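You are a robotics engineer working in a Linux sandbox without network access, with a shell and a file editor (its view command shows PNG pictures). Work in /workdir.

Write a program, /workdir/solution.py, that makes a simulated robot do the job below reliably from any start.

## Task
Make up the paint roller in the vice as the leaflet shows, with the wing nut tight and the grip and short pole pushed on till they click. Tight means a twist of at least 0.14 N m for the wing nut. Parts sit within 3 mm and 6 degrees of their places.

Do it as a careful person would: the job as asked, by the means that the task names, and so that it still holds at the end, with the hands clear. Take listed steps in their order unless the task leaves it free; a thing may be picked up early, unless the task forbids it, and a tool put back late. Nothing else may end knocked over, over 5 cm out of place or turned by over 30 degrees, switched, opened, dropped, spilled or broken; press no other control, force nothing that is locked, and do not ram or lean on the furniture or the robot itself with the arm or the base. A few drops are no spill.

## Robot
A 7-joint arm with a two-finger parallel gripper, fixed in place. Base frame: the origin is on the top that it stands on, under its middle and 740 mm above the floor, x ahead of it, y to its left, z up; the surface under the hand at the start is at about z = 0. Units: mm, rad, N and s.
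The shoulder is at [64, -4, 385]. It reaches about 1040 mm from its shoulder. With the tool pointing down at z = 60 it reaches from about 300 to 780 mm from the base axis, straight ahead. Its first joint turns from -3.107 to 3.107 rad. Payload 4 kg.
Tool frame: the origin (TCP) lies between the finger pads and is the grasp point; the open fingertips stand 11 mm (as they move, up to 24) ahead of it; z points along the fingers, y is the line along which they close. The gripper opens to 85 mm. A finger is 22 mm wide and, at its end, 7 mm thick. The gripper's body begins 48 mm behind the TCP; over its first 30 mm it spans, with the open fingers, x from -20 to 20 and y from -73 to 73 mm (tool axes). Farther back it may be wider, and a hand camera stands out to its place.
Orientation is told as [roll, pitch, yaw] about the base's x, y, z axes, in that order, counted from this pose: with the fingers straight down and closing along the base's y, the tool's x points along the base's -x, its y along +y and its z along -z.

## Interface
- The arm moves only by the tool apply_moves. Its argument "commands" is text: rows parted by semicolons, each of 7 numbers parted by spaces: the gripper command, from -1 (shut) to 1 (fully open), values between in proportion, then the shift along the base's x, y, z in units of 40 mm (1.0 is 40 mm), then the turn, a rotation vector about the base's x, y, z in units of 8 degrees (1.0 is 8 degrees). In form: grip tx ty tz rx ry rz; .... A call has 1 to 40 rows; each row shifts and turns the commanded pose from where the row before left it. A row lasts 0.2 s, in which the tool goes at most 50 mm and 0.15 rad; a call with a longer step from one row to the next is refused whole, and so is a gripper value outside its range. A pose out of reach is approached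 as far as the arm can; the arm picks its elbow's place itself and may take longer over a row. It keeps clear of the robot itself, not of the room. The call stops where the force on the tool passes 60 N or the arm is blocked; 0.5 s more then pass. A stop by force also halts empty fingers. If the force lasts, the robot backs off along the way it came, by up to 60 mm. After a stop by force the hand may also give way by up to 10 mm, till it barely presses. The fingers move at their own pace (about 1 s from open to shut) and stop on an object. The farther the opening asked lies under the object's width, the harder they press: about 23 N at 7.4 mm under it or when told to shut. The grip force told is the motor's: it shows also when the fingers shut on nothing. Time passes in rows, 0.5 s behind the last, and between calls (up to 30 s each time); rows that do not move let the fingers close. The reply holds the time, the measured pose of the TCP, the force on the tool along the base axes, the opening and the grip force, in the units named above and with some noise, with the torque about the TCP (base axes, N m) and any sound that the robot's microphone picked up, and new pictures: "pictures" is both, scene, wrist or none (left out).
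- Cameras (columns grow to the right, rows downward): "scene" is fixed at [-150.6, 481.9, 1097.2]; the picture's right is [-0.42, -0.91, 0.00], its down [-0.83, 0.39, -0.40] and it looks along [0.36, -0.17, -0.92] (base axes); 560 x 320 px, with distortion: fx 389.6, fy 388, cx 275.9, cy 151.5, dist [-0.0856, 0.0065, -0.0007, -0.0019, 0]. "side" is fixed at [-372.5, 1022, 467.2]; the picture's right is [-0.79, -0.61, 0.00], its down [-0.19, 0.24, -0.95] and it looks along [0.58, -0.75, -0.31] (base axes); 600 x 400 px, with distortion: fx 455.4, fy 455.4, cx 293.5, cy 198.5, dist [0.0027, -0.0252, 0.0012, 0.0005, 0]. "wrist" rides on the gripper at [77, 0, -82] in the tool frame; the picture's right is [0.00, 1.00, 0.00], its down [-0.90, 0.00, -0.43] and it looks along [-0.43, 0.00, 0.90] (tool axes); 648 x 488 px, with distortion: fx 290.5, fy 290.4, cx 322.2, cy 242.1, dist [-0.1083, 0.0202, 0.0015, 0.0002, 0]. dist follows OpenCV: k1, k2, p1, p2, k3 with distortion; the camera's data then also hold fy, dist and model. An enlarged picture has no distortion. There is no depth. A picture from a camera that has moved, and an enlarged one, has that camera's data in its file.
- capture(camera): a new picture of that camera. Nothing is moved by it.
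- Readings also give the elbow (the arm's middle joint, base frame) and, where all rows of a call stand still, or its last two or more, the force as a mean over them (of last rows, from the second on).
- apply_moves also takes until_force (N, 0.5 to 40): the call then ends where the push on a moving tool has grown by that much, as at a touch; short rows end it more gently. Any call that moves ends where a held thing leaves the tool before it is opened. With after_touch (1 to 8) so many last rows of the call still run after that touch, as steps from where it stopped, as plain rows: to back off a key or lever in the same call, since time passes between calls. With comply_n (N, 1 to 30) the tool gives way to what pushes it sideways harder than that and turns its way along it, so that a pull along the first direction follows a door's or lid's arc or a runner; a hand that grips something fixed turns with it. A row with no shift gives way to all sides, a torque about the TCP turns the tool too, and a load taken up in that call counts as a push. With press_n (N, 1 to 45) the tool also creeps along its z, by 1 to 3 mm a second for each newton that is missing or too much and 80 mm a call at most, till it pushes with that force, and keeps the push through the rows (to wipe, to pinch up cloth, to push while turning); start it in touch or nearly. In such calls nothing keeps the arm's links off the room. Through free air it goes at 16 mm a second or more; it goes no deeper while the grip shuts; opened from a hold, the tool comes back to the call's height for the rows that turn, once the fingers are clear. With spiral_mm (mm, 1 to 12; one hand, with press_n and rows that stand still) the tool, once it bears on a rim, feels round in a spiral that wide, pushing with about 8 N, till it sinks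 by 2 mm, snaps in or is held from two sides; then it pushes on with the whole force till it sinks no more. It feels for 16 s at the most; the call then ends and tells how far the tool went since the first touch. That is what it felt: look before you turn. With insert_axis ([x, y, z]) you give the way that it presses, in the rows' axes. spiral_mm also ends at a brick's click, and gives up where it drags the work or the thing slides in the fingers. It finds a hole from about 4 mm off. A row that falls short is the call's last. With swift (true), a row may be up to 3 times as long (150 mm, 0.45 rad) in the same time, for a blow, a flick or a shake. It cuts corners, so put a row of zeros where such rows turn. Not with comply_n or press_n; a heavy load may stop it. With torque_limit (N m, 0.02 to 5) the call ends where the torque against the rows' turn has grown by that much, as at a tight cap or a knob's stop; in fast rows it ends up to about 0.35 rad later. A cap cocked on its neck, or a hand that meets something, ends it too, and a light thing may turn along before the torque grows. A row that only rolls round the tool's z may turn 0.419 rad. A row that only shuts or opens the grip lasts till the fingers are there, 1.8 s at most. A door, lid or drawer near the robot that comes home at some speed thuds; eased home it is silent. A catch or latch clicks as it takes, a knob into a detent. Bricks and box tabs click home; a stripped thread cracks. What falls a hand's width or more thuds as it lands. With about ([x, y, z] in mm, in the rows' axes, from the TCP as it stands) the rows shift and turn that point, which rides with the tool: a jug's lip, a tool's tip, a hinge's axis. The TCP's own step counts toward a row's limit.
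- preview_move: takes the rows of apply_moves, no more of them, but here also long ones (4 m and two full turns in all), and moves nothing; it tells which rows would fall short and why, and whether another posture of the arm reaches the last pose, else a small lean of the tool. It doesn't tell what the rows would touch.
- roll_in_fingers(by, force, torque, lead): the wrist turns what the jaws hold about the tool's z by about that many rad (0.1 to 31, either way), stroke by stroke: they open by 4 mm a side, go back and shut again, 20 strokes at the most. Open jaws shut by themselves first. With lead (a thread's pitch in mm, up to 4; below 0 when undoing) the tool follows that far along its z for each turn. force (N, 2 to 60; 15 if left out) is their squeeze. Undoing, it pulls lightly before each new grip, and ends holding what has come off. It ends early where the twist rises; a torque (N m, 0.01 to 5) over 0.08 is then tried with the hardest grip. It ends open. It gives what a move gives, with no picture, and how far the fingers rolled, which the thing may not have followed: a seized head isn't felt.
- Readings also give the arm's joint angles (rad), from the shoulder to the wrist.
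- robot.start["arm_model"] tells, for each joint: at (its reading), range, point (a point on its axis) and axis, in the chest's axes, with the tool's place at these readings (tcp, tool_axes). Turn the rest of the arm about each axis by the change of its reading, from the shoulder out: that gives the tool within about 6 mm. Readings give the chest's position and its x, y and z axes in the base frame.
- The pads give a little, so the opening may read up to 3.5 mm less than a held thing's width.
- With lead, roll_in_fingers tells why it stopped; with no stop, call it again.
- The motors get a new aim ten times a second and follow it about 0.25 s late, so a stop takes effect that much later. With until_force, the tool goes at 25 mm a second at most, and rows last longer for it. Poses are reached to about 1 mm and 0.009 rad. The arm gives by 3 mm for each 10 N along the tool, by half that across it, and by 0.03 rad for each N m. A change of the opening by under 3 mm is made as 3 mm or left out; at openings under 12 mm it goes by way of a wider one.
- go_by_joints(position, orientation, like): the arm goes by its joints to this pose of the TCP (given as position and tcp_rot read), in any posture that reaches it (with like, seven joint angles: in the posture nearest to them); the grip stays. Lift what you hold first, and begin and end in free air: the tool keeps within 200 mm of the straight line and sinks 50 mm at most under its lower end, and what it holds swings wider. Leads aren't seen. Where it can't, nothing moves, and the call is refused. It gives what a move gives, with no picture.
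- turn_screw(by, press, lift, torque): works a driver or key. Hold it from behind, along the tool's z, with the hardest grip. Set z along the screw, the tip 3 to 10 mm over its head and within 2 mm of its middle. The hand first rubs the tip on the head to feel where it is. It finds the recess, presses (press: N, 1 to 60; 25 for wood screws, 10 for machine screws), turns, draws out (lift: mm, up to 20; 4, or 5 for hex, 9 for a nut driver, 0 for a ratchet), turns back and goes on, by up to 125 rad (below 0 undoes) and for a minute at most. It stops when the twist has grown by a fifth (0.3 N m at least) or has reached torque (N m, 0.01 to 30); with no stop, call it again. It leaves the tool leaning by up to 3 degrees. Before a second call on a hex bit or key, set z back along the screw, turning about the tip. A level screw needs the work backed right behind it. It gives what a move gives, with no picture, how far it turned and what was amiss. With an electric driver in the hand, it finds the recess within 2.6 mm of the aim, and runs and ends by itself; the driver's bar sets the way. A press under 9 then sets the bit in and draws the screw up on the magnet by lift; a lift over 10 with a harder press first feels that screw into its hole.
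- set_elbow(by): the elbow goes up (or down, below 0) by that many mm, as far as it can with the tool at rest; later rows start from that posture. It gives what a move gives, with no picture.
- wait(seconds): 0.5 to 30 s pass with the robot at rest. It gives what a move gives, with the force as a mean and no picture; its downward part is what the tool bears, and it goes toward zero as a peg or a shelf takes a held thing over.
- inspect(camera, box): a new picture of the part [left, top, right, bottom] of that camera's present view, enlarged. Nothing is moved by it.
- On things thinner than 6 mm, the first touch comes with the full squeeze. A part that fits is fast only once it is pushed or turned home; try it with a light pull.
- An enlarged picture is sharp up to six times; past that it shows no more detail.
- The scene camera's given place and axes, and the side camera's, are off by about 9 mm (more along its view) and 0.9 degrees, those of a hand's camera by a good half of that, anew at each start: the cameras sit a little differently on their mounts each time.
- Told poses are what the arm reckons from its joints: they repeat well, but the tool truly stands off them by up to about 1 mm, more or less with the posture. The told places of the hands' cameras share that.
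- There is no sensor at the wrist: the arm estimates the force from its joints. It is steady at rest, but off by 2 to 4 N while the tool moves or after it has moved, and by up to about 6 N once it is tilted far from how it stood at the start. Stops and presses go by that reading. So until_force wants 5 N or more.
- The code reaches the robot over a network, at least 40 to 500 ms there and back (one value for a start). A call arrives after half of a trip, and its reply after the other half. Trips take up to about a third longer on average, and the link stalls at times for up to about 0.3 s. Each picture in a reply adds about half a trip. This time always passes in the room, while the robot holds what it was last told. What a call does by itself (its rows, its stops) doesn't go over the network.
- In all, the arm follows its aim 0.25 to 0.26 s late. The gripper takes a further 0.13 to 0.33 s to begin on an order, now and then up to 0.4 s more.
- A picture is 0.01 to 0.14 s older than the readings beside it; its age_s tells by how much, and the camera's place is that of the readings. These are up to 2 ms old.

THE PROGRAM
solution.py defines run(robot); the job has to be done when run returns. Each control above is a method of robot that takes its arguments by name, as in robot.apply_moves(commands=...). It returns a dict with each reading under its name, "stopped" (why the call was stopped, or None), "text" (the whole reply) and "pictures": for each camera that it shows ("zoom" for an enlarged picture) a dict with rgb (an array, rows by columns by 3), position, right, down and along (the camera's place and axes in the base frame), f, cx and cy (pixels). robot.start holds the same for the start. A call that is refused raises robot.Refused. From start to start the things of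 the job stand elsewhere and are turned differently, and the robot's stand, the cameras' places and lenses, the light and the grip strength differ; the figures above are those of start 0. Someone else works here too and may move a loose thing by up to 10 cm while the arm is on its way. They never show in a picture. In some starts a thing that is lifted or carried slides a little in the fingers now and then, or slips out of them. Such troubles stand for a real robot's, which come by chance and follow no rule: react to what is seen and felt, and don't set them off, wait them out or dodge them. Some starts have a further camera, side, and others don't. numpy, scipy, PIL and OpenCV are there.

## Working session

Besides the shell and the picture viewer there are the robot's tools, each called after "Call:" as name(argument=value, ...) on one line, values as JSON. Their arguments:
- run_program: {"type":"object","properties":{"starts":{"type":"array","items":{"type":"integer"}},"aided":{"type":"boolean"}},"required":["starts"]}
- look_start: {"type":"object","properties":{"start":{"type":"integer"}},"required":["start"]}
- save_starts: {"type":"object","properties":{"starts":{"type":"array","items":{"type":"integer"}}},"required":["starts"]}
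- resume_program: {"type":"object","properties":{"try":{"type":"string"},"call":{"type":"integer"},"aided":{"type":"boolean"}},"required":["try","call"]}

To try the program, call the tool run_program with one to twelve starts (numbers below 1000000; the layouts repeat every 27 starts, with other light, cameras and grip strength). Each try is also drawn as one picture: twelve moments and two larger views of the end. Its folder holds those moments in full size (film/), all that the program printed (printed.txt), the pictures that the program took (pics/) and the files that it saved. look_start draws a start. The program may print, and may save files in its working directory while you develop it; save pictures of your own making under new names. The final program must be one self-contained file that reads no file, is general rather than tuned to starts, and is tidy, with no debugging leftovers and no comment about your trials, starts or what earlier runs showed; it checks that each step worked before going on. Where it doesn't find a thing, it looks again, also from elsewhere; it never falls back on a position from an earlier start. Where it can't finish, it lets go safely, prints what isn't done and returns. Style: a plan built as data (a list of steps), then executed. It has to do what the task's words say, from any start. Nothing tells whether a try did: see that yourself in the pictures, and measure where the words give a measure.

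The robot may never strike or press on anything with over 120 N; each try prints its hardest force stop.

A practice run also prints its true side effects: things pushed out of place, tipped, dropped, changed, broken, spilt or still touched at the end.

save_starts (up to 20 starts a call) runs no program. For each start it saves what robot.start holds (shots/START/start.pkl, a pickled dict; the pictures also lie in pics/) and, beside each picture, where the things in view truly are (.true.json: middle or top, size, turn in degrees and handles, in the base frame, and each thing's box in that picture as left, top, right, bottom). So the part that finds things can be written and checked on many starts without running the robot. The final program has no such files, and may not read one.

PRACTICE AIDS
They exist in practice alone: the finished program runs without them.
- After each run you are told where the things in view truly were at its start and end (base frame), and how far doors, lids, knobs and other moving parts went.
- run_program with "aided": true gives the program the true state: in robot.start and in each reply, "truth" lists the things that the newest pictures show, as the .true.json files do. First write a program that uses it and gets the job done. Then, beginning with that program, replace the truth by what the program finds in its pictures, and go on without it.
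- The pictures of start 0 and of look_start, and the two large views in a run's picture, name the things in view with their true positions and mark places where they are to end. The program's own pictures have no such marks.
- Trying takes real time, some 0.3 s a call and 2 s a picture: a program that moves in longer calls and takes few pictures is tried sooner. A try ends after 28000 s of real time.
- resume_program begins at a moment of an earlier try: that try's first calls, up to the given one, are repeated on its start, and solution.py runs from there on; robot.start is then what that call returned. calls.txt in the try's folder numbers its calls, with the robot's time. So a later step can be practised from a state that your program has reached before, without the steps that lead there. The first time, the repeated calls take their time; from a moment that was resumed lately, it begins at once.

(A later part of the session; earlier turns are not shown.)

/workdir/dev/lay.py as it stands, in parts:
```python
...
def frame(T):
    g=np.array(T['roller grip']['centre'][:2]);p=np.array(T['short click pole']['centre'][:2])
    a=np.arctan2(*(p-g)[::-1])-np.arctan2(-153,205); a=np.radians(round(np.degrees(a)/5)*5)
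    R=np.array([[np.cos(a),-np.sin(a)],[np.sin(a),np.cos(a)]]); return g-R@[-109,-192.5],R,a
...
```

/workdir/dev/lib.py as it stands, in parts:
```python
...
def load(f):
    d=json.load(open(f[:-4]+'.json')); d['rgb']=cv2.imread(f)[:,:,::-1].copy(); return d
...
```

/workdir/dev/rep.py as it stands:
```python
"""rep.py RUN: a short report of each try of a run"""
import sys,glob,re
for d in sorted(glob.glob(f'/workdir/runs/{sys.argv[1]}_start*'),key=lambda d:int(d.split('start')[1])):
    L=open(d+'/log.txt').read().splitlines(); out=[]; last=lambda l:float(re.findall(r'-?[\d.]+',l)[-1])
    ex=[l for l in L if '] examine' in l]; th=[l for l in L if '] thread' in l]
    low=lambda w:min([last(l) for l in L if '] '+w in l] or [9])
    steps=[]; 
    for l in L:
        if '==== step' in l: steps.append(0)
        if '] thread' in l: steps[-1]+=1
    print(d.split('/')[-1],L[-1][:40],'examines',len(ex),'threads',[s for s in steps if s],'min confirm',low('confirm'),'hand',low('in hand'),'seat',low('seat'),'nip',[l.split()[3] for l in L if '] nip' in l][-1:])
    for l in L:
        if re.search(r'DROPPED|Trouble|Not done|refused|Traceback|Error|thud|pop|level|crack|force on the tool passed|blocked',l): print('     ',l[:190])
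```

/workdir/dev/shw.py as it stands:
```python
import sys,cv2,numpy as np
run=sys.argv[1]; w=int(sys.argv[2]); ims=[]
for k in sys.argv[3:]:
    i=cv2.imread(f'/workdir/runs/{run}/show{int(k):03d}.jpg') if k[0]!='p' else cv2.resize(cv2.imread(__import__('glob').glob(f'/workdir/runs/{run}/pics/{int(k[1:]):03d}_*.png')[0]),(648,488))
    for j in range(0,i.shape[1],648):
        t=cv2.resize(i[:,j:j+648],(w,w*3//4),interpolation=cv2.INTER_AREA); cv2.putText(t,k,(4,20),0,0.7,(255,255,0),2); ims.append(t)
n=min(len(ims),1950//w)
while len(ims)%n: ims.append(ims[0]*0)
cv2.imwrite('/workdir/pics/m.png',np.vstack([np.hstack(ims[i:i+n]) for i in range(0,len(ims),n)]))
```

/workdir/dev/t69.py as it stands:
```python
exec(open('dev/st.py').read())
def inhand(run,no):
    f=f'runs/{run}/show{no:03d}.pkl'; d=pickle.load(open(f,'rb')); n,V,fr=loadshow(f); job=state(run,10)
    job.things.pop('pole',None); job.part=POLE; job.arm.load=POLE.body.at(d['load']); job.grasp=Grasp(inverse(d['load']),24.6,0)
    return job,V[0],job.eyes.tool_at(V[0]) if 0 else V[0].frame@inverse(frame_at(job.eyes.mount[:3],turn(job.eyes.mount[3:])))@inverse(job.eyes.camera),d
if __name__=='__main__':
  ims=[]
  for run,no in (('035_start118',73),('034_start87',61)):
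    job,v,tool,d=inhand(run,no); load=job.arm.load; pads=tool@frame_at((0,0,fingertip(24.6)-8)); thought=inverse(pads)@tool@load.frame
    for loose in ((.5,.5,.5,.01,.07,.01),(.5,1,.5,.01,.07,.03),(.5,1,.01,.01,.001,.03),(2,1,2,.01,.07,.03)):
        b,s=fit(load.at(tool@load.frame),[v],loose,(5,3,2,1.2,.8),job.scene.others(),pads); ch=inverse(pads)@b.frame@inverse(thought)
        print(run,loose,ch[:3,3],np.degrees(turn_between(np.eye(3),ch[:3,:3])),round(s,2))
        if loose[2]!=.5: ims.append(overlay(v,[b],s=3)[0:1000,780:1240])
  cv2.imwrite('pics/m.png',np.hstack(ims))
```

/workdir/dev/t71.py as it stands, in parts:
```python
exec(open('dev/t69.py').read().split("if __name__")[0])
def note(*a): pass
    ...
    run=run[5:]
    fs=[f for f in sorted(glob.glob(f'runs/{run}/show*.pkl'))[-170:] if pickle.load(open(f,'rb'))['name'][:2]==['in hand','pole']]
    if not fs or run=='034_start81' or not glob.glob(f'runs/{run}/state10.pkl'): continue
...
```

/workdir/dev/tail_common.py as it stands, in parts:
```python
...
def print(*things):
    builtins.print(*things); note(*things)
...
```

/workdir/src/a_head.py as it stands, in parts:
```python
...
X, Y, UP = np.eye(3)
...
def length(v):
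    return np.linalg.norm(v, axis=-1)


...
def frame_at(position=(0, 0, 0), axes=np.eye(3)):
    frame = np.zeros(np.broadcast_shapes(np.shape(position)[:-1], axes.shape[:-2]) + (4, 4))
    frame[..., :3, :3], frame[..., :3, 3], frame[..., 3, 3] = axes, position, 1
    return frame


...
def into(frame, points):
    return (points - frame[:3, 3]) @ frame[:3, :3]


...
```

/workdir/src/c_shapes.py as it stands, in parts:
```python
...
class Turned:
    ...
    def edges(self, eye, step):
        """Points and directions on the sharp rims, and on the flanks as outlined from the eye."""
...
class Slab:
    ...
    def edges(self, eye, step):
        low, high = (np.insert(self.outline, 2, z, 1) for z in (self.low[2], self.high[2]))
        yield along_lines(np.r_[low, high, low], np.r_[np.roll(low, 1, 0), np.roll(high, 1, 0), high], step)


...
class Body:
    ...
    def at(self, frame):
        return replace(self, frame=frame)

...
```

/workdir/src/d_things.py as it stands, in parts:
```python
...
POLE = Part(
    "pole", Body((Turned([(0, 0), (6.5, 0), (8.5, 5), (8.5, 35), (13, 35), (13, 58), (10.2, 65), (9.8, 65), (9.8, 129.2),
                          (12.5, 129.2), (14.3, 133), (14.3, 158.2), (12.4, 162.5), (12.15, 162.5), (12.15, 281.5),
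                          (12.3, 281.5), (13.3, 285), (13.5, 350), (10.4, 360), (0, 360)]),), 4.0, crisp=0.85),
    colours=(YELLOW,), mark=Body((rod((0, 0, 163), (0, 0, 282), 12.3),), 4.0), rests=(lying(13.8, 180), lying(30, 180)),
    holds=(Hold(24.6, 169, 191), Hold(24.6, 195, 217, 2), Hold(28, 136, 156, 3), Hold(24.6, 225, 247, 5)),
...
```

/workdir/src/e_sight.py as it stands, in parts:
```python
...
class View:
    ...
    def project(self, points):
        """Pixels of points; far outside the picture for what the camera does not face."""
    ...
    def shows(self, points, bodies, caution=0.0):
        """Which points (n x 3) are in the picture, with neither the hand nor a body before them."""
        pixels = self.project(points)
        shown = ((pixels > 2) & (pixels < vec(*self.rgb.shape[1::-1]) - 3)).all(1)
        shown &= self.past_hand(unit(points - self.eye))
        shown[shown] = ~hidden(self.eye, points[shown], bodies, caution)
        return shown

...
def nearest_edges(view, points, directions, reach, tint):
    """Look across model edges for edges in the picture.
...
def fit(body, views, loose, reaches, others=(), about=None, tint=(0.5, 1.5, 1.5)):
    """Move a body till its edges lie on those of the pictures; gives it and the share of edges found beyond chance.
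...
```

```bash
cd /workdir; python3 dev/rep.py 037 | cut -c1-200 | grep -v "Trouble\|thud"; sed -n '/step 9/,$p' runs/037_start109/log.txt | grep -v "stopped in row\|\] $" | cut -c1-190 | grep -v "examine" | head -90
```

```text
037_start109 [2140s c1331] end t 2673.6 examines 17 threads [1, 1, 1, 35, 1, 1, 12] min confirm 0.47 hand 0.43 seat 0.11 nip ['0.6']
      [1694s c956] hop refused [1.1  0.95 0.28 1.97 1.16 1.37 0.65] [1.05 1.22 0.3  1.83 0.9  1.59 0.26] [485.   70.9 303.7] [425.92  27.44 280.1 ]
      [2046s c1273]     apply_moves  pop, pop [707.2, -266.4, 156.6] [0.7, 3.1, -1.9]
037_start117 [1467s c720] end t 1758.8 examines 14 threads [1, 1, 1, 1, 1, 1, 1] min confirm 0.41 hand 0.67 seat 0.08 nip ['0.79']
037_start118 [1534s c757] end t 1923.9 examines 12 threads [1, 1, 1, 1, 1, 1, 1] min confirm 0.01 hand 0.64 seat 0.07 nip ['0.64']
037_start119 [1165s c517] end t 1246.9 examines 7 threads [1, 1, 1, 1, 1, 1, 1] min confirm 0.67 hand 0.65 seat 0.74 nip ['0.64']
037_start120 [1792s c807] end t 2263.1 examines 21 threads [1, 1, 1, 1, 1, 1, 1] min confirm 0.03 hand 0.59 seat 0.06 nip ['0.76']
      [1327s c491] hop refused [ 0.26  1.06 -0.21  1.8  -1.24  1.56 -2.74] [ 0.12  1.41 -0.25  2.13 -1.44  1.63 -2.77] [285.9 417.3 317.4] [265.48 380.53 280.15]
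037_start121 [1204s c554] end t 1319.4 examines 7 threads [2, 2, 1, 1, 1, 2, 1] min confirm 0.68 hand 0.66 seat 0.75 nip ['0.69']
037_start135 [1610s c753] end t 1829.0 examines 20 threads [1, 1, 1, 1, 1, 1, 1] min confirm 0.66 hand 0.6 seat 0.09 nip ['0.63']
      [1233s c432] hop refused [ 1.04  0.69 -0.3   1.21 -1.86 -0.41  1.01] [ 1.04  0.58 -0.14  1.22 -1.02  0.53  1.43] [432.5 739.3 480.1] [252.71 760.99 537.  ]
      [1234s c432] hop refused [ 1.04  0.69 -0.3   1.21 -1.86 -0.41  1.01] [ 1.04  0.63 -0.22  1.22 -1.44  0.06  1.22] [432.5 739.3 480.1] [352.36 791.13 561.99]
      [1327s c510] hop refused [ 0.61  0.9   0.15  1.93  1.73 -1.56  0.31] [ 0.2   1.09 -0.32  2.24  1.47 -1.48  0.19] [243.3 448.5 293.8] [265.77 430.63 339.02]
037_start136 [1192s c545] end t 1307.1 examines 7 threads [1, 1, 1, 1, 1, 1, 1] min confirm 0.6 hand 0.49 seat 0.68 nip ['0.72']
      [896s c318] hop refused [ 0.89  0.84 -0.02  1.88  1.06  1.58 -0.02] [ 0.94  1.2   0.    2.06  1.14  1.7  -0.1 ] [457.5  72.8 316.1] [421.68  24.21 278.89]
037_start138 [1395s c611] end t 1526.2 examines 11 threads [1, 1, 1, 1, 1, 1, 1] min confirm 0.59 hand 0.51 seat 0.54 nip ['0.56']
037_start140 [1232s c556] end t 1358.8 examines 7 threads [1, 1, 1, 1, 1, 1, 1] min confirm 0.62 hand 0.57 seat 0.64 nip ['0.71']
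037_start142 [1203s c527] end t 1305.0 examines 7 threads [1, 1, 1, 1, 1, 1, 1] min confirm 0.63 hand 0.63 seat 0.64 nip ['0.75']
037_start144 [1749s c882] end t 1966.1 examines 12 threads [1, 1, 1, 18, 1, 1, 1] min confirm 0.5 hand 0.57 seat 0.15 nip ['0.7']
      [1181s c407] hop refused [ 1.3   0.68 -0.79  1.91 -1.43 -0.54  0.47] [ 1.26  0.65 -0.72  1.94 -0.66  0.13  0.43] [-63.9 598.  269.7] [-186.06  517.85  274.73]
[1927s c1139] ==== step 9 push the grip on till it clicks t 2304.1
[1930s c1139] take grip [[  1.    -0.    -0.  ] [-51.    -0.    10.72]] [ 0.    0.   66.85] 0.74
[1935s c1145] confirm grip [ 490.82 -205.86   30.56] [ 0.3  -0.16  0.56] 0.0 0.67
          show 77 [ 490.82 -205.86   30.56] [([490.0, -206.0, 30.0], -132.0, 90)]
[1940s c1154] shut 28.3 [ 0.34  0.29 -0.02] [-0.62  1.41  0.65]
[1943s c1156] bring 0.12 [508.55 -68.81 148.23]
[1946s c1160] in hand grip [-0.09  0.03 -1.1 ] [ 0.   -0.57  0.05] [-0.27 -0.27  0.  ] 0.45 0.65
          show 78 [ 599.79 -159.83  149.29] [([599.0, -161.0, 148.0], -133.0, 90)]
[1948s c1163]    press 52.33 [-0.7  1.8 -1.4] [-0.18 -0.3  52.33]
[1952s c1164]    press 1.25 [ 1.5  0.4 -0.4] [0.09 0.54 1.25]
[1952s c1165]    press 1.23 [ 4.97 -1.66 -1.59] [0.07 0.74 1.23]
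[1953s c1166]    press 1.14 [ 8.06 -3.83 -1.71] [-0.1   0.79  1.14]
[1953s c1166] thread [0. 0. 0.] 1.14
[1954s c1167] push [ 8.5 -5.8 -2.1] [ 545.2 -105.6  159.2]
[1954s c1168] push [11.4 -7.5 -3. ] [ 544.9 -106.   159.9]
[1955s c1169] push [11.9 -9.5 -3.8] [ 544.9 -106.   159.9]
[1955s c1170]     apply_moves  snap [544.1, -105.3, 159.6] [13.6, -10.6, -5.8]
[1955s c1170] push [ 13.6 -10.6  -5.8] [ 544.1 -105.3  159.6]
[1960s c1177] seat grip [-0.85  1.32 -0.63] [ 0.71 -0.7  -0.  ] 0.76
          show 79 [ 551.84 -113.02  149.4 ] [([552.0, -114.0, 148.0], -135.0, 90)]
[1960s c1177] ==== step 10 push the pole in till it clicks t 2373.3
[1963s c1177] take pole [[ -0.94   0.     0.34] [169.14  -0.   -50.71]] [ 0.   0.  68.9] 1.01
[1969s c1184] confirm pole [ 744.22 -168.41   30.  ] [ 0.67 -0.66  0.  ] 0.0 0.47
          show 80 [ 744.22 -168.41   30.  ] [([743.0, -169.0, 30.0], -135.0, 90)]
[1974s c1193] shut 24.0 [ 0.99 -0.07  0.07] [2.47 2.21 0.68]
[1976s c1195] bring 0.22 [ 571.99 -131.94  148.22]
[1982s c1200] in hand pole [-10.12   0.12   2.22] [ 0.12 -0.23  0.28] [0. 0. 0.] 0.0 0.63
          show 81 [ 745.82 -305.11  149.36] [([738.0, -299.0, 148.0], -136.0, 90)]
[1982s c1200] bring 0.14 [ 571.99 -131.94  148.22]
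[1985s c1203] in hand pole [ 0.33 -0.03  0.55] [-0.03  0.05 -0.07] [0. 0. 0.] 0.0 0.66
          show 82 [ 738.3  -297.08  146.99] [([731.0, -292.0, 146.0], -137.0, 90)]
[1987s c1206]    press 42.17 [ 0.5  2.  -3.8] [ 0.53  0.84 42.17]
[1989s c1207]    press 9.83 [ 0.3  1.9 -1.5] [0.16 0.17 9.83]
[1990s c1208]    press 9.83 [ 1.8  1.6 -1.2] [0.21 0.47 9.83]
[1991s c1209]    press 9.76 [ 0.9  1.2 -0.1] [0.13 0.47 9.76]
[1991s c1209] thread [0. 0. 0.] 9.76
[1993s c1212] in hand pole [-0.09 -0.14 -0.22] [-0.05  0.13 -0.08] [0. 0. 0.] 0.0 0.62
          show 83 [ 705.91 -265.92  148.58] [([699.0, -260.0, 147.0], -136.0, 90)]
[1993s c1213]    press 9.82 [-11.4   8.    5. ] [ 0.05 -0.62  9.82]
[1994s c1214]    press 9.9 [-0.1  2.3 -2. ] [0.38 0.77 9.9 ]
[1995s c1215]    press 9.9 [ 0.7  1.9 -1.4] [0.38 0.77 9.9 ]
[1995s c1215] thread [0.  1.4 0. ] 9.9
[1997s c1218] in hand pole [0.19 0.19 0.13] [0.03 0.15 0.01] [0. 0. 0.] 0.0 0.62
          show 84 [ 706.16 -265.39  148.54] [([699.0, -260.0, 147.0], -136.0, 90)]
[1998s c1219]    press 9.73 [-11.8   7.7   5. ] [ 0.11 -3.1   9.73]
[1999s c1220]    press 9.74 [ 0.3  1.1 -1.6] [ 0.3  -2.97  9.74]
[2000s c1221]    press 9.69 [-1.7 -0.5  0.7] [ 0.42 -2.54  9.69]
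[2000s c1221] thread [-0.  -1.4  0. ] 9.69
[2001s c1224] in hand pole [-0.19 -0.15 -0.53] [-0.03 -0.73 -0.05] [0. 0. 0.] 0.0 0.61
          show 85 [ 706.2  -265.84  148.8 ] [([699.0, -260.0, 147.0], -136.0, 90)]
[2002s c1225]    press 9.64 [-12.    6.5   6.5] [ 0.43 -1.48  9.64]
[2003s c1226]    press 9.63 [-0.8 -0.9  0.6] [ 0.91 -0.31  9.63]
[2004s c1227]    press 9.57 [-0.3 -0.6  0.1] [ 0.9  -0.15  9.57]
[2004s c1227] thread [1.4 0.  0. ] 9.57
[2006s c1230] in hand pole [0.5  0.07 0.2 ] [ 0.1  -0.03  0.24] [0. 0. 0.] 0.0 0.65
          show 86 [ 705.72 -265.27  148.35] [([699.0, -260.0, 147.0], -136.0, 90)]
[2006s c1231]    press 9.24 [-12.7   7.1   6.4] [-0.52 -0.49  9.24]
[2008s c1232]    press 9.33 [-0.8  0.5  1.4] [-0.6  -0.36  9.33]
[2009s c1233]    press 9.28 [-1.5  0.   1. ] [-0.67  0.07  9.28]
[2009s c1233] thread [-1.4  0.   0. ] 9.28
[2011s c1236] in hand pole [ 0.22 -0.08 -0.17] [-0.12 -0.12 -0.31] [0. 0. 0.] 0.0 0.65
          show 87 [ 705.66 -265.04  148.37] [([699.0, -260.0, 147.0], -136.0, 90)]
[2012s c1237]    press 9.06 [-13.2   6.7   6.6] [0.54 0.12 9.06]
[2013s c1238]    press 9.06 [-2.4 -0.1  0.7] [1.22 1.19 9.06]
[2013s c1239]    press 9.0 [-0.1 -0.4 -0.2] [1.25 1.36 9.  ]
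[2013s c1239] thread [0.99 0.99 0.  ] 9.0
[2016s c1242] in hand pole [ 0.41  0.03 -0.03] [0.06 0.17 0.17] [0. 0. 0.] 0.0 0.64
          show 88 [ 705.37 -264.86  148.16] [([699.0, -260.0, 147.0], -136.0, 90)]
[2016s c1243]    press 8.8 [-13.1   7.5   5.6] [-0.94 -2.3   8.8 ]
[2017s c1244]    press 8.95 [ 2.4  1.4 -0.7] [-0.69 -2.64  8.95]
[2018s c1245]    press 8.89 [ 0.6  2.  -2.6] [-0.81 -2.5   8.89]
[2018s c1245] thread [-0.99 -0.99  0.  ] 8.89
[2020s c1248] in hand pole [-0.28 -0.02 -0.6 ] [-0.13 -0.56 -0.36] [0. 0. 0.] 0.0 0.64
          show 89 [ 705.39 -265.08  148.86] [([699.0, -260.0, 147.0], -136.0, 90)]
[2021s c1249]    press 8.87 [-11.1   8.    4. ] [ 0.46 -1.57  8.87]
[2022s c1250]    press 8.99 [-1.9  2.8 -0.2] [0.4  0.41 8.99]
[2023s c1251]    press 8.92 [-1.7  2.8 -2.3] [0.48 0.21 8.92]
[2023s c1251] thread [-0.99  0.99  0.  ] 8.92
[2025s c1254] in hand pole [0.24 0.07 0.36] [0.03 0.27 0.06] [0. 0. 0.] 0.0 0.62
          show 90 [ 705.44 -265.02  148.4 ] [([699.0, -260.0, 147.0], -136.0, 90)]
[2026s c1255]    press 8.92 [-9.8  9.4  2.5] [ 1.17 -2.2   8.92]
[2027s c1256]    press 8.96 [ 0.9  2.4 -1.6] [ 1.47 -1.86  8.96]
[2028s c1257]    press 8.89 [ 1.2  1.1 -0.9] [ 1.4  -1.86  8.89]
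[2028s c1257] thread [ 0.99 -0.99  0.  ] 8.89
[2029s c1260] in hand pole [ 0.11 -0.08 -0.36] [ 0.08 -0.42  0.26] [0. 0. 0.] 0.0 0.63
          show 91 [ 705.1  -265.12  148.69] [([699.0, -260.0, 147.0], -136.0, 90)]
[2030s c1261]    press 8.75 [-11.2   8.2   3.4] [0.13 1.71 8.75]
[2032s c1262]    press 8.78 [ 4.8  -1.56 -2.6 ] [0.38 3.56 8.78]
[2033s c1263]    press 8.78 [ 1.6  1.6 -2.2] [0.38 3.56 8.78]
[2033s c1263] thread [0.  2.8 0. ] 8.78
```

```bash
cd /workdir; sed -n '/c1263\] thread/,$p' runs/037_start109/log.txt | grep -v "stopped in row\|\] $" | cut -c1-170 | head -60; python3 dev/shw.py 037_start109 640 80 81 82 83 93 94
```

```text
[2033s c1263] thread [0.  2.8 0. ] 8.78
[2037s c1266] in hand pole [0.99 0.32 0.85] [0.08 0.62 0.12] [0. 0. 0.] 0.0 0.59
          show 92 [ 704.9  -264.49  147.47] [([699.0, -260.0, 147.0], -136.0, 90)]
[2038s c1267]    press 8.63 [-10.9   9.3   1.4] [-0.46 -5.9   8.63]
[2040s c1268]    press 8.51 [-0.6  1.5 -2.6] [ 0.03 -5.7   8.51]
[2040s c1269]    press 8.44 [-0.3  1.9 -1.5] [-0.04 -5.7   8.44]
[2040s c1269] thread [-0.  -2.8  0. ] 8.44
[2045s c1272] in hand pole [ 6.57 -0.3  -4.17] [-0.06 -2.35 -0.05] [0. 0. 0.] 0.0 0.7
          show 93 [ 699.46 -259.35  149.47] [([699.0, -260.0, 147.0], -136.0, 90)]
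[2046s c1273]     apply_moves  pop, pop [707.2, -266.4, 156.6] [0.7, 3.1, -1.9]
[2047s c1275]    press 14.71 [ 0.8  3.6 -1.6] [ 5.46 -0.17 14.71]
[2049s c1276]    press 1.99 [ 5.16  0.4  -3.45] [2.24 0.17 1.99]
[2050s c1277]    press 1.76 [ 4.12 -0.15 -2.54] [ 2.22 -0.18  1.76]
[2051s c1278]    press 1.95 [ 0.7  1.5 -3.7] [ 2.43 -0.62  1.95]
[2051s c1278] thread [2.8 0.  0. ] 1.95
[2059s c1287] seat pole [-0.23 -2.23  1.5 ] [ 0.71 -0.71  0.  ] 0.45
          show 94 [ 700.06 -260.55  146.45] [([700.0, -261.0, 141.0], -142.0, 92)]
[2059s c1287] Trouble, trying to push the pole in till it clicks: the pole does not sit in its place.
[2062s c1290] seat pole [-0.74 -3.25  1.3 ] [ 0.71 -0.71  0.01] 0.19
          show 95 [ 699.88 -260.43  146.93] [([700.0, -261.0, 141.0], -142.0, 92)]
[2123s c1320] examine pole [ 798.69 -398.7    30.  ] [-0.69  0.72  0.  ] 0.11 [0.05, 0.04, 0.04, 0.03, 0.03, 0.02]
          show 96 [ 798.69 -398.7    30.  ] []
[2130s c1323] examine pole [ 848.43 -465.1    13.8 ] [-0.38  0.93  0.  ] 0.06 [0.05, 0.05, 0.04, 0.02]
          show 97 [ 848.43 -465.1    13.8 ] []
[2133s c1323] Trouble, trying to push the pole in till it clicks: the pole is not to be found.
[2136s c1326] seat pole [-0.69 -2.36  1.97] [ 0.71 -0.7   0.  ] 0.51
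          show 98 [ 701.44 -259.83  146.34] [([700.0, -261.0, 141.0], -142.0, 92)]
[2136s c1326] ==== step 11 let go and take the hand clear t 2659.4
[2140s c1331] The roller is made up.
[2140s c1331] end t 2673.6
```

View /workdir/pics/m.png

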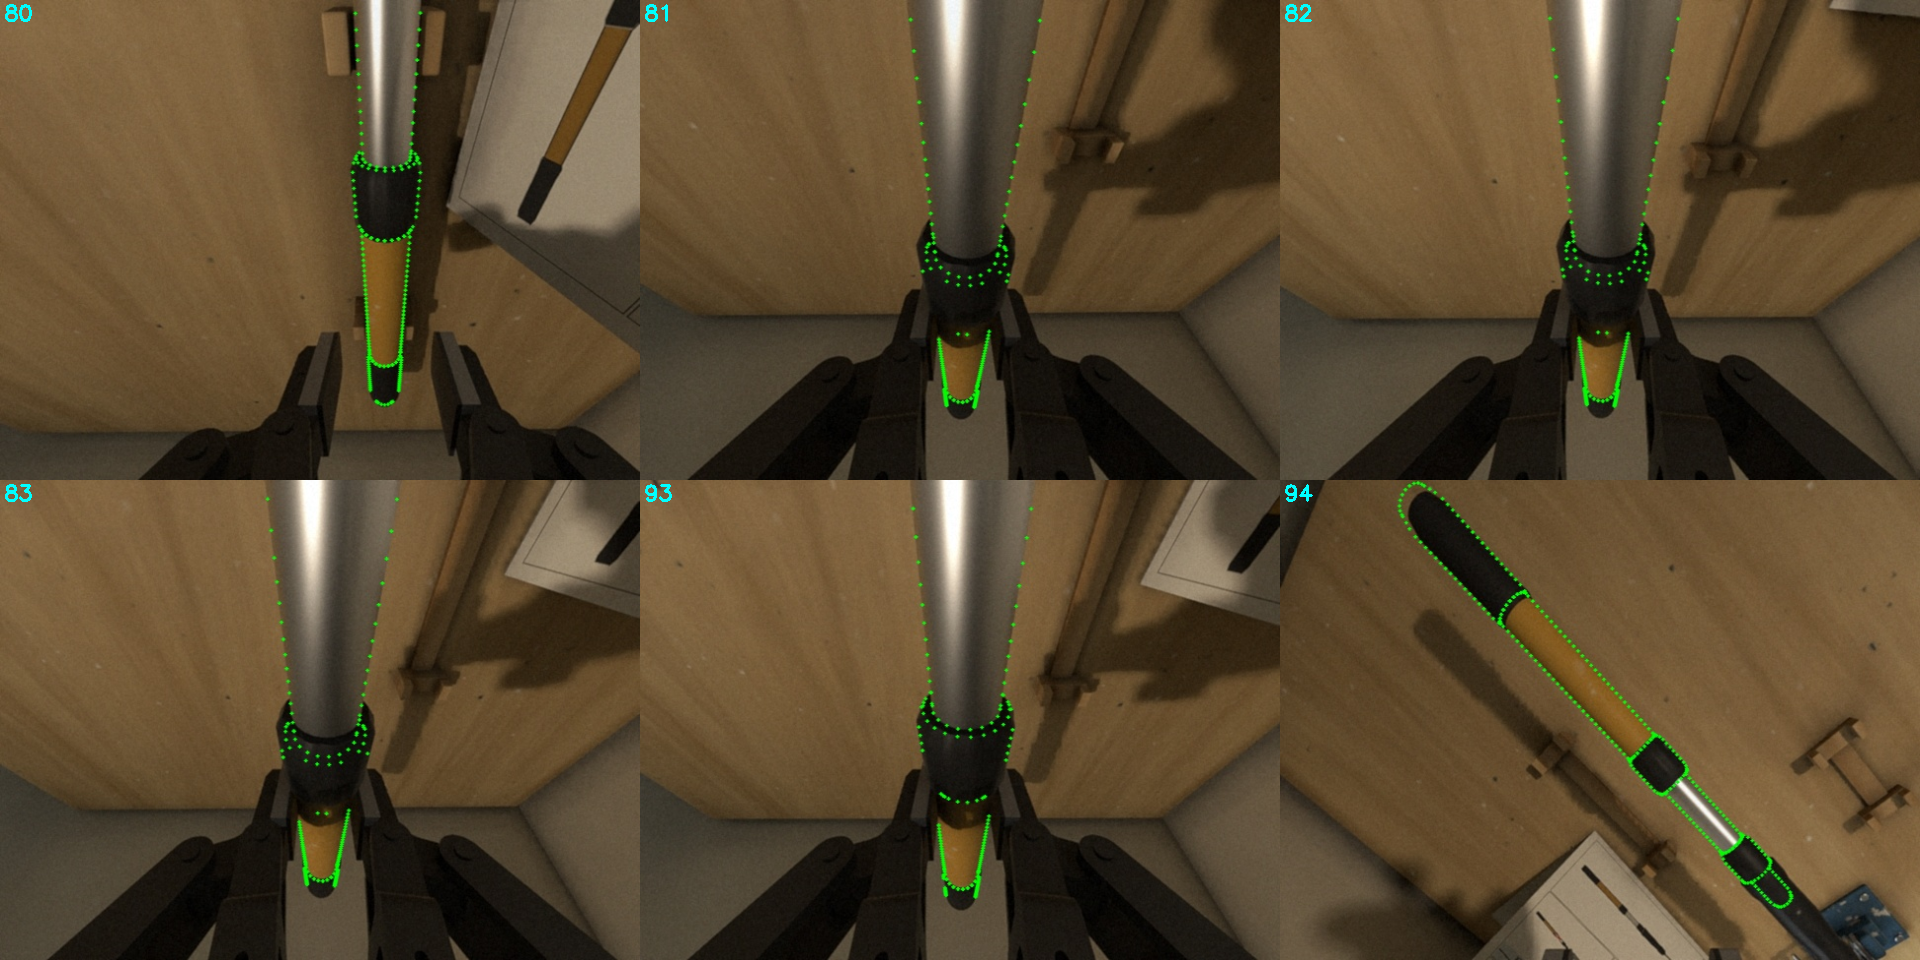

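```bash
cd /workdir; sed -n '/step 10/,$p' runs/037_start109/log.txt | grep "snap\|pop" | cut -c1-200; for d in runs/037_*; do echo "== $d $(grep '\] wire' $d/log.txt | cut -d']' -f4 )"; sed -n '/step 10/,$p' $d/log.txt | grep -A1 "in hand pole\|seat pole\|snap" | grep -v "^--\|press\|push\|thread" | sed 's/stopped in row.*aske//' | cut -c1-130 | head -6; done
```

```text
[1989s c1207]     apply_moves stopped in row 27: the force on the tool changed by as much as was ask snap [696.3, -256.5, 158.4] [0.3, 1.9, -1.5]
[2046s c1273]     apply_moves  pop, pop [707.2, -266.4, 156.6] [0.7, 3.1, -1.9]
[2049s c1276]     apply_moves stopped in row 13: the force on the tool changed by as much as was ask snap [699.1, -257.2, 157.2] [1.5, 3.5, -3.4]
== runs/037_start109  [ 541.37 -101.47  148.22
[1982s c1200] in hand pole [-10.12   0.12   2.22] [ 0.12 -0.23  0.28] [0. 0. 0.] 0.0 0.63
          show 81 [ 745.82 -305.11  149.36] [([738.0, -299.0, 148.0], -136.0, 90)]
[1985s c1203] in hand pole [ 0.33 -0.03  0.55] [-0.03  0.05 -0.07] [0. 0. 0.] 0.0 0.66
          show 82 [ 738.3  -297.08  146.99] [([731.0, -292.0, 146.0], -137.0, 90)]
[1989s c1207]     apply_moves stopped in row 27: the force on the tool changed by as much as was ask snap [696.3, -256.5, 158.4] [
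[1993s c1212] in hand pole [-0.09 -0.14 -0.22] [-0.05  0.13 -0.08] [0. 0. 0.] 0.0 0.62
== runs/037_start117  [309.54  44.82 147.27
[1451s c700] in hand pole [-0.24 -0.05  0.08] [-0.07  0.09 -0.17] [0. 0. 0.] 0.0 0.78
          show 40 [ 308.98 -233.66  147.52] [([309.0, -234.0, 147.0], -178.0, 90)]
[1456s c705]     apply_moves  snap [309.6, -180.8, 158.1] [-0.4, -5.1, 0.7]
[1463s c713] seat pole [-0.1   1.69  0.63] [ 0.   -1.   -0.01] 0.92
          show 41 [ 309.6  -179.    147.58] [([310.0, -178.0, 148.0], 179.0, 90)]
== runs/037_start118  [463.61  24.7  146.64
[1518s c735] in hand pole [-0.41  0.03  0.45] [ 0.05 -0.29  0.13] [0. 0. 0.] 0.0 0.66
          show 41 [ 265.79 -172.38  146.31] [([265.0, -172.0, 146.0], 135.0, 90)]
[1524s c739]     apply_moves  snap [308.7, -130.1, 157.2] [-3.7, -3.6, -0.7]
[1531s c749] seat pole [ 0.81  0.84 -0.49] [-0.71 -0.71 -0.01] 0.71
          show 42 [ 306.5  -133.14  145.78] [([306.0, -133.0, 146.0], 132.0, 91)]
== runs/037_start119  [310.03 294.46 147.46
[1153s c500] in hand pole [-0.3  -0.05  0.1 ] [ 0.02 -0.12  0.06] [0. 0. 0.] 0.0 0.89
          show 29 [310.05  15.2  147.46] [([310.0, 16.0, 147.0], 180.0, 90)]
[1157s c504]     apply_moves  snap [309.7, 75.6, 158.2] [0.3, -2.1, 1.3]
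[1163s c512] seat pole [-0.21  1.67  0.27] [-0.   -1.   -0.01] 0.8
          show 30 [309.42  70.99 147.42] [([310.0, 72.0, 147.0], 178.0, 90)]
== runs/037_start120  [260.61 245.04 148.1 
[1772s c788] in hand pole [-0.67 -0.09  0.07] [-0.05 -0.25 -0.09] [0. 0. 0.] 0.0 0.73
          show 49 [262.1  -34.27 148.53] [([262.0, -34.0, 147.0], -179.0, 90)]
[1776s c792]     apply_moves stopped in row 30: the force on the tool changed by as much as was ask snap [263.1, 26.1, 158.5] [-2.
[1785s c801] seat pole [-1.32 -1.01  0.04] [ 0. -1.  0.] 0.71
          show 50 [259.46  21.79 147.25] [([260.0, 22.0, 148.0], 180.0, 90)]
== runs/037_start121  [309.56 246.21 147.52
[1190s c536] in hand pole [-1.56 -0.08  0.55] [-0.09 -0.36 -0.2 ] [0. 0. 0.] 0.0 0.82
          show 33 [309.96 -31.08 147.28] [([310.0, -31.0, 147.0], 176.0, 90)]
[1194s c538]     apply_moves stopped in row 31: the force on the tool changed by as much as was ask snap [310.4, 17.6, 158.1] [-0.
[1200s c548] seat pole [-0.97 -0.02  0.25] [ 0.   -1.   -0.01] 0.81
          show 34 [308.89  22.76 146.18] [([310.0, 22.0, 148.0], 179.0, 90)]
== runs/037_start135  [260.99 294.72 147.28
[1595s c733] in hand pole [-0.4   0.1   0.27] [ 0.04 -0.07  0.07] [0. 0. 0.] 0.0 0.84
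          show 46 [262.47  15.36 147.28] [([262.0, 16.0, 147.0], -180.0, 90)]
[1600s c737]     apply_moves  snap [262.9, 75.8, 158.1] [-2.5, -7.8, 0.4]
[1606s c746] seat pole [ 0.57  0.33 -0.5 ] [-0.   -1.   -0.01] 0.76
          show 47 [261.47  72.03 146.68] [([260.0, 72.0, 148.0], 180.0, 90)]
== runs/037_start136  [ 541.53 -102.84  146.76
[1176s c526] in hand pole [ 0.03 -0.07  0.34] [ 0.   -0.24  0.02] [0. 0. 0.] 0.0 0.81
          show 29 [ 739.11 -299.88  145.77] [([739.0, -300.0, 145.0], -134.0, 90)]
[1181s c531]     apply_moves  snap [696.0, -257.5, 158.9] [1.7, -2.6, 1.3]
[1189s c540] seat pole [ 0.16 -0.33 -0.09] [ 0.7  -0.71  0.  ] 0.82
          show 30 [ 698.95 -260.94  146.66] [([699.0, -260.0, 148.0], -136.0, 90)]
== runs/037_start138  [310.25 345.39 146.59
[1381s c594] in hand pole [-1.06 -0.1  -0.2 ] [-0.07 -0.26 -0.15] [0. 0. 0.] 0.0 0.73
          show 34 [310.13  66.12 146.76] [([310.0, 66.0, 146.0], 178.0, 90)]
[1386s c598]     apply_moves stopped in row 30: the force on the tool changed by as much as was ask snap [310.0, 126.3, 157.0] [-0
[1392s c606] seat pole [0.02 0.07 0.15] [-0. -1. -0.] 0.7
          show 35 [309.86 122.04 145.81] [([310.0, 122.0, 147.0], 177.0, 90)]
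== runs/037_start140  [309.97 245.52 147.46
[1216s c536] in hand pole [-0.12  0.01  0.03] [-0.08  0.16 -0.22] [0. 0. 0.] 0.0 0.76
          show 30 [310.03 -32.65 147.74] [([310.0, -34.0, 147.0], -178.0, 90)]
[1221s c540]     apply_moves  snap [310.1, 19.4, 158.1] [-0.5, -3.0, 1.6]
[1228s c550] seat pole [-0.01  0.27 -0.15] [-0. -1. -0.] 0.73
          show 31 [309.68  22.47 147.5 ] [([310.0, 22.0, 148.0], 179.0, 90)]
== runs/037_start142  [309.88 244.91 147.7 
[1186s c507] in hand pole [-0.46  0.11  0.01] [-0.06  0.19 -0.19] [0. 0. 0.] 0.0 0.74
          show 29 [309.83 -32.8  147.87] [([311.0, -34.0, 148.0], -174.0, 89)]
[1191s c511]     apply_moves  snap [310.3, 19.0, 157.6] [-1.3, -0.1, -1.1]
[1198s c521] seat pole [-0.02 -0.66 -0.01] [-0. -1.  0.] 0.76
          show 30 [309.74  21.72 147.34] [([310.0, 22.0, 148.0], 179.0, 90)]
== runs/037_start144  [310.49  44.71 147.43
[1732s c863] in hand pole [-0.53  0.08 -0.23] [-0.03 -0.06 -0.12] [0. 0. 0.] 0.0 0.66
          show 56 [ 311.67 -234.16  147.74] [([311.0, -235.0, 148.0], -179.0, 90)]
[1738s c867]     apply_moves  snap [311.1, -181.1, 157.6] [-1.3, -5.3, -1.4]
[1745s c875] seat pole [ 0.36 -0.44 -0.18] [-0. -1. -0.] 0.67
          show 57 [ 310.68 -178.31  146.97] [([310.0, -178.0, 148.0], 179.0, 90)]
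```

```bash
cd /workdir; cat > dev/t79.py <<'E'
exec(open('dev/t69.py').read().split("if __name__")[0])
def note(*a): pass
def first_in_hand(pat,word='pole'):
    for run in sorted(glob.glob(pat)):
        run=run[5:]
        fs=[f for f in sorted(glob.glob(f'runs/{run}/show*.pkl'))[-25:] if pickle.load(open(f,'rb'))['name'][:2]==['in hand',word]]
        if fs: yield run,*inhand(run,int(fs[0][-7:-4]))
def wscore(body,v):
    p,d=body.edges(v.eye); sh=v.shows(p,[body]); p,d=p[sh],d[sh]
    w=length(v.project(p+d)-v.project(p)); ac,gap,clear,sc=nearest_edges(v,p,d,.8,(.5,1.5,1.5))
    f=clear*np.exp(-.5*(gap/sc)**2); rim=np.abs(d@body.frame[:3,2])<.3
    return f.mean(),(f*w).sum()/w.sum(),f[rim].sum(),rim.sum(),len(f)
if __name__=='__main__':
  for run,job,v,tool,d in first_in_hand('runs/037_*'):
    pads=tool@frame_at((0,0,16)); row=run[4:]
    for slide in (-10,-5,0,5,10):
        b,s=fit(POLE.body.at(tool@job.arm.load.frame@frame_at(slide*UP)),[v],(.5,.5,.5,.01,.005,.01),(5,3,2,1.2,.8),[],pads)
        row+=' | %4.1f %.2f  w%.2f r%.0f/%d n%d'%(into(tool@job.arm.load.frame,b.frame[:3,3])[2],s,*wscore(b,v)[1:])
    print(row)
E
python3 dev/t79.py
```

```text
start109 | -9.7 0.46  w0.55 r22/54 n166 | -4.5 0.50  w0.55 r22/53 n170 | -0.1 0.45  w0.55 r20/53 n172 |  5.0 0.62  w0.67 r31/53 n173 |  9.9 0.65  w0.69 r33/51 n169
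start117 | -10.2 0.50  w0.47 r28/75 n159 | -4.3 0.55  w0.54 r35/74 n156 | -0.3 0.78  w0.80 r54/72 n152 |  4.6 0.64  w0.61 r36/71 n146 |  9.7 0.66  w0.70 r25/48 n121
start118 | -9.4 0.46  w0.51 r14/59 n171 | -4.4 0.42  w0.49 r15/58 n175 |  0.5 0.66  w0.73 r39/58 n178 |  5.1 0.55  w0.58 r27/56 n182 | 10.3 0.48  w0.44 r26/76 n206
start119 | -9.7 0.57  w0.56 r19/54 n161 | -4.4 0.70  w0.68 r30/52 n162 |  0.3 0.90  w0.85 r43/51 n165 |  4.3 0.68  w0.65 r27/51 n168 |  9.6 0.53  w0.56 r19/58 n177
start120 | -9.8 0.44  w0.52 r14/54 n153 | -4.2 0.51  w0.53 r14/50 n153 |  0.6 0.73  w0.74 r34/47 n155 |  4.5 0.50  w0.47 r23/67 n178 |  9.8 0.48  w0.45 r22/66 n177
start121 | -9.6 0.51  w0.55 r26/68 n144 | -4.2 0.59  w0.60 r34/67 n139 | -1.6 0.82  w0.83 r51/66 n140 |  4.6 0.70  w0.75 r23/43 n116 |  9.8 0.66  w0.69 r19/41 n112
start135 | -9.8 0.58  w0.63 r20/51 n163 | -4.3 0.61  w0.68 r28/50 n169 |  0.5 0.84  w0.84 r40/50 n170 |  4.4 0.78  w0.77 r33/51 n172 | 10.1 0.70  w0.72 r23/47 n170
start136 | -9.7 0.56  w0.51 r19/54 n164 | -4.2 0.56  w0.55 r23/53 n166 |  0.1 0.82  w0.81 r40/52 n168 |  5.0 0.66  w0.62 r25/51 n171 |  9.9 0.62  w0.60 r22/50 n172
start138 | -9.6 0.53  w0.55 r14/54 n164 | -4.7 0.54  w0.56 r15/54 n171 |  0.9 0.73  w0.79 r38/52 n172 |  4.8 0.66  w0.68 r26/51 n173 | 10.0 0.66  w0.67 r25/51 n177
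start140 | -9.8 0.50  w0.51 r26/75 n166 | -5.0 0.59  w0.59 r36/76 n163 | -0.1 0.75  w0.78 r54/74 n156 |  4.2 0.53  w0.67 r35/74 n152 |  9.8 0.58  w0.69 r22/48 n124
start142 | -9.7 0.55  w0.53 r31/76 n167 | -5.1 0.60  w0.60 r35/75 n166 | -0.4 0.74  w0.79 r54/74 n158 |  5.3 0.45  w0.59 r31/73 n155 |  9.7 0.53  w0.66 r21/48 n128
start144 | -10.2 0.49  w0.44 r26/75 n160 | -4.9 0.53  w0.54 r30/75 n160 | -0.4 0.68  w0.79 r49/72 n153 |  4.3 0.51  w0.66 r22/50 n127 |  9.9 0.54  w0.65 r22/47 n120
```

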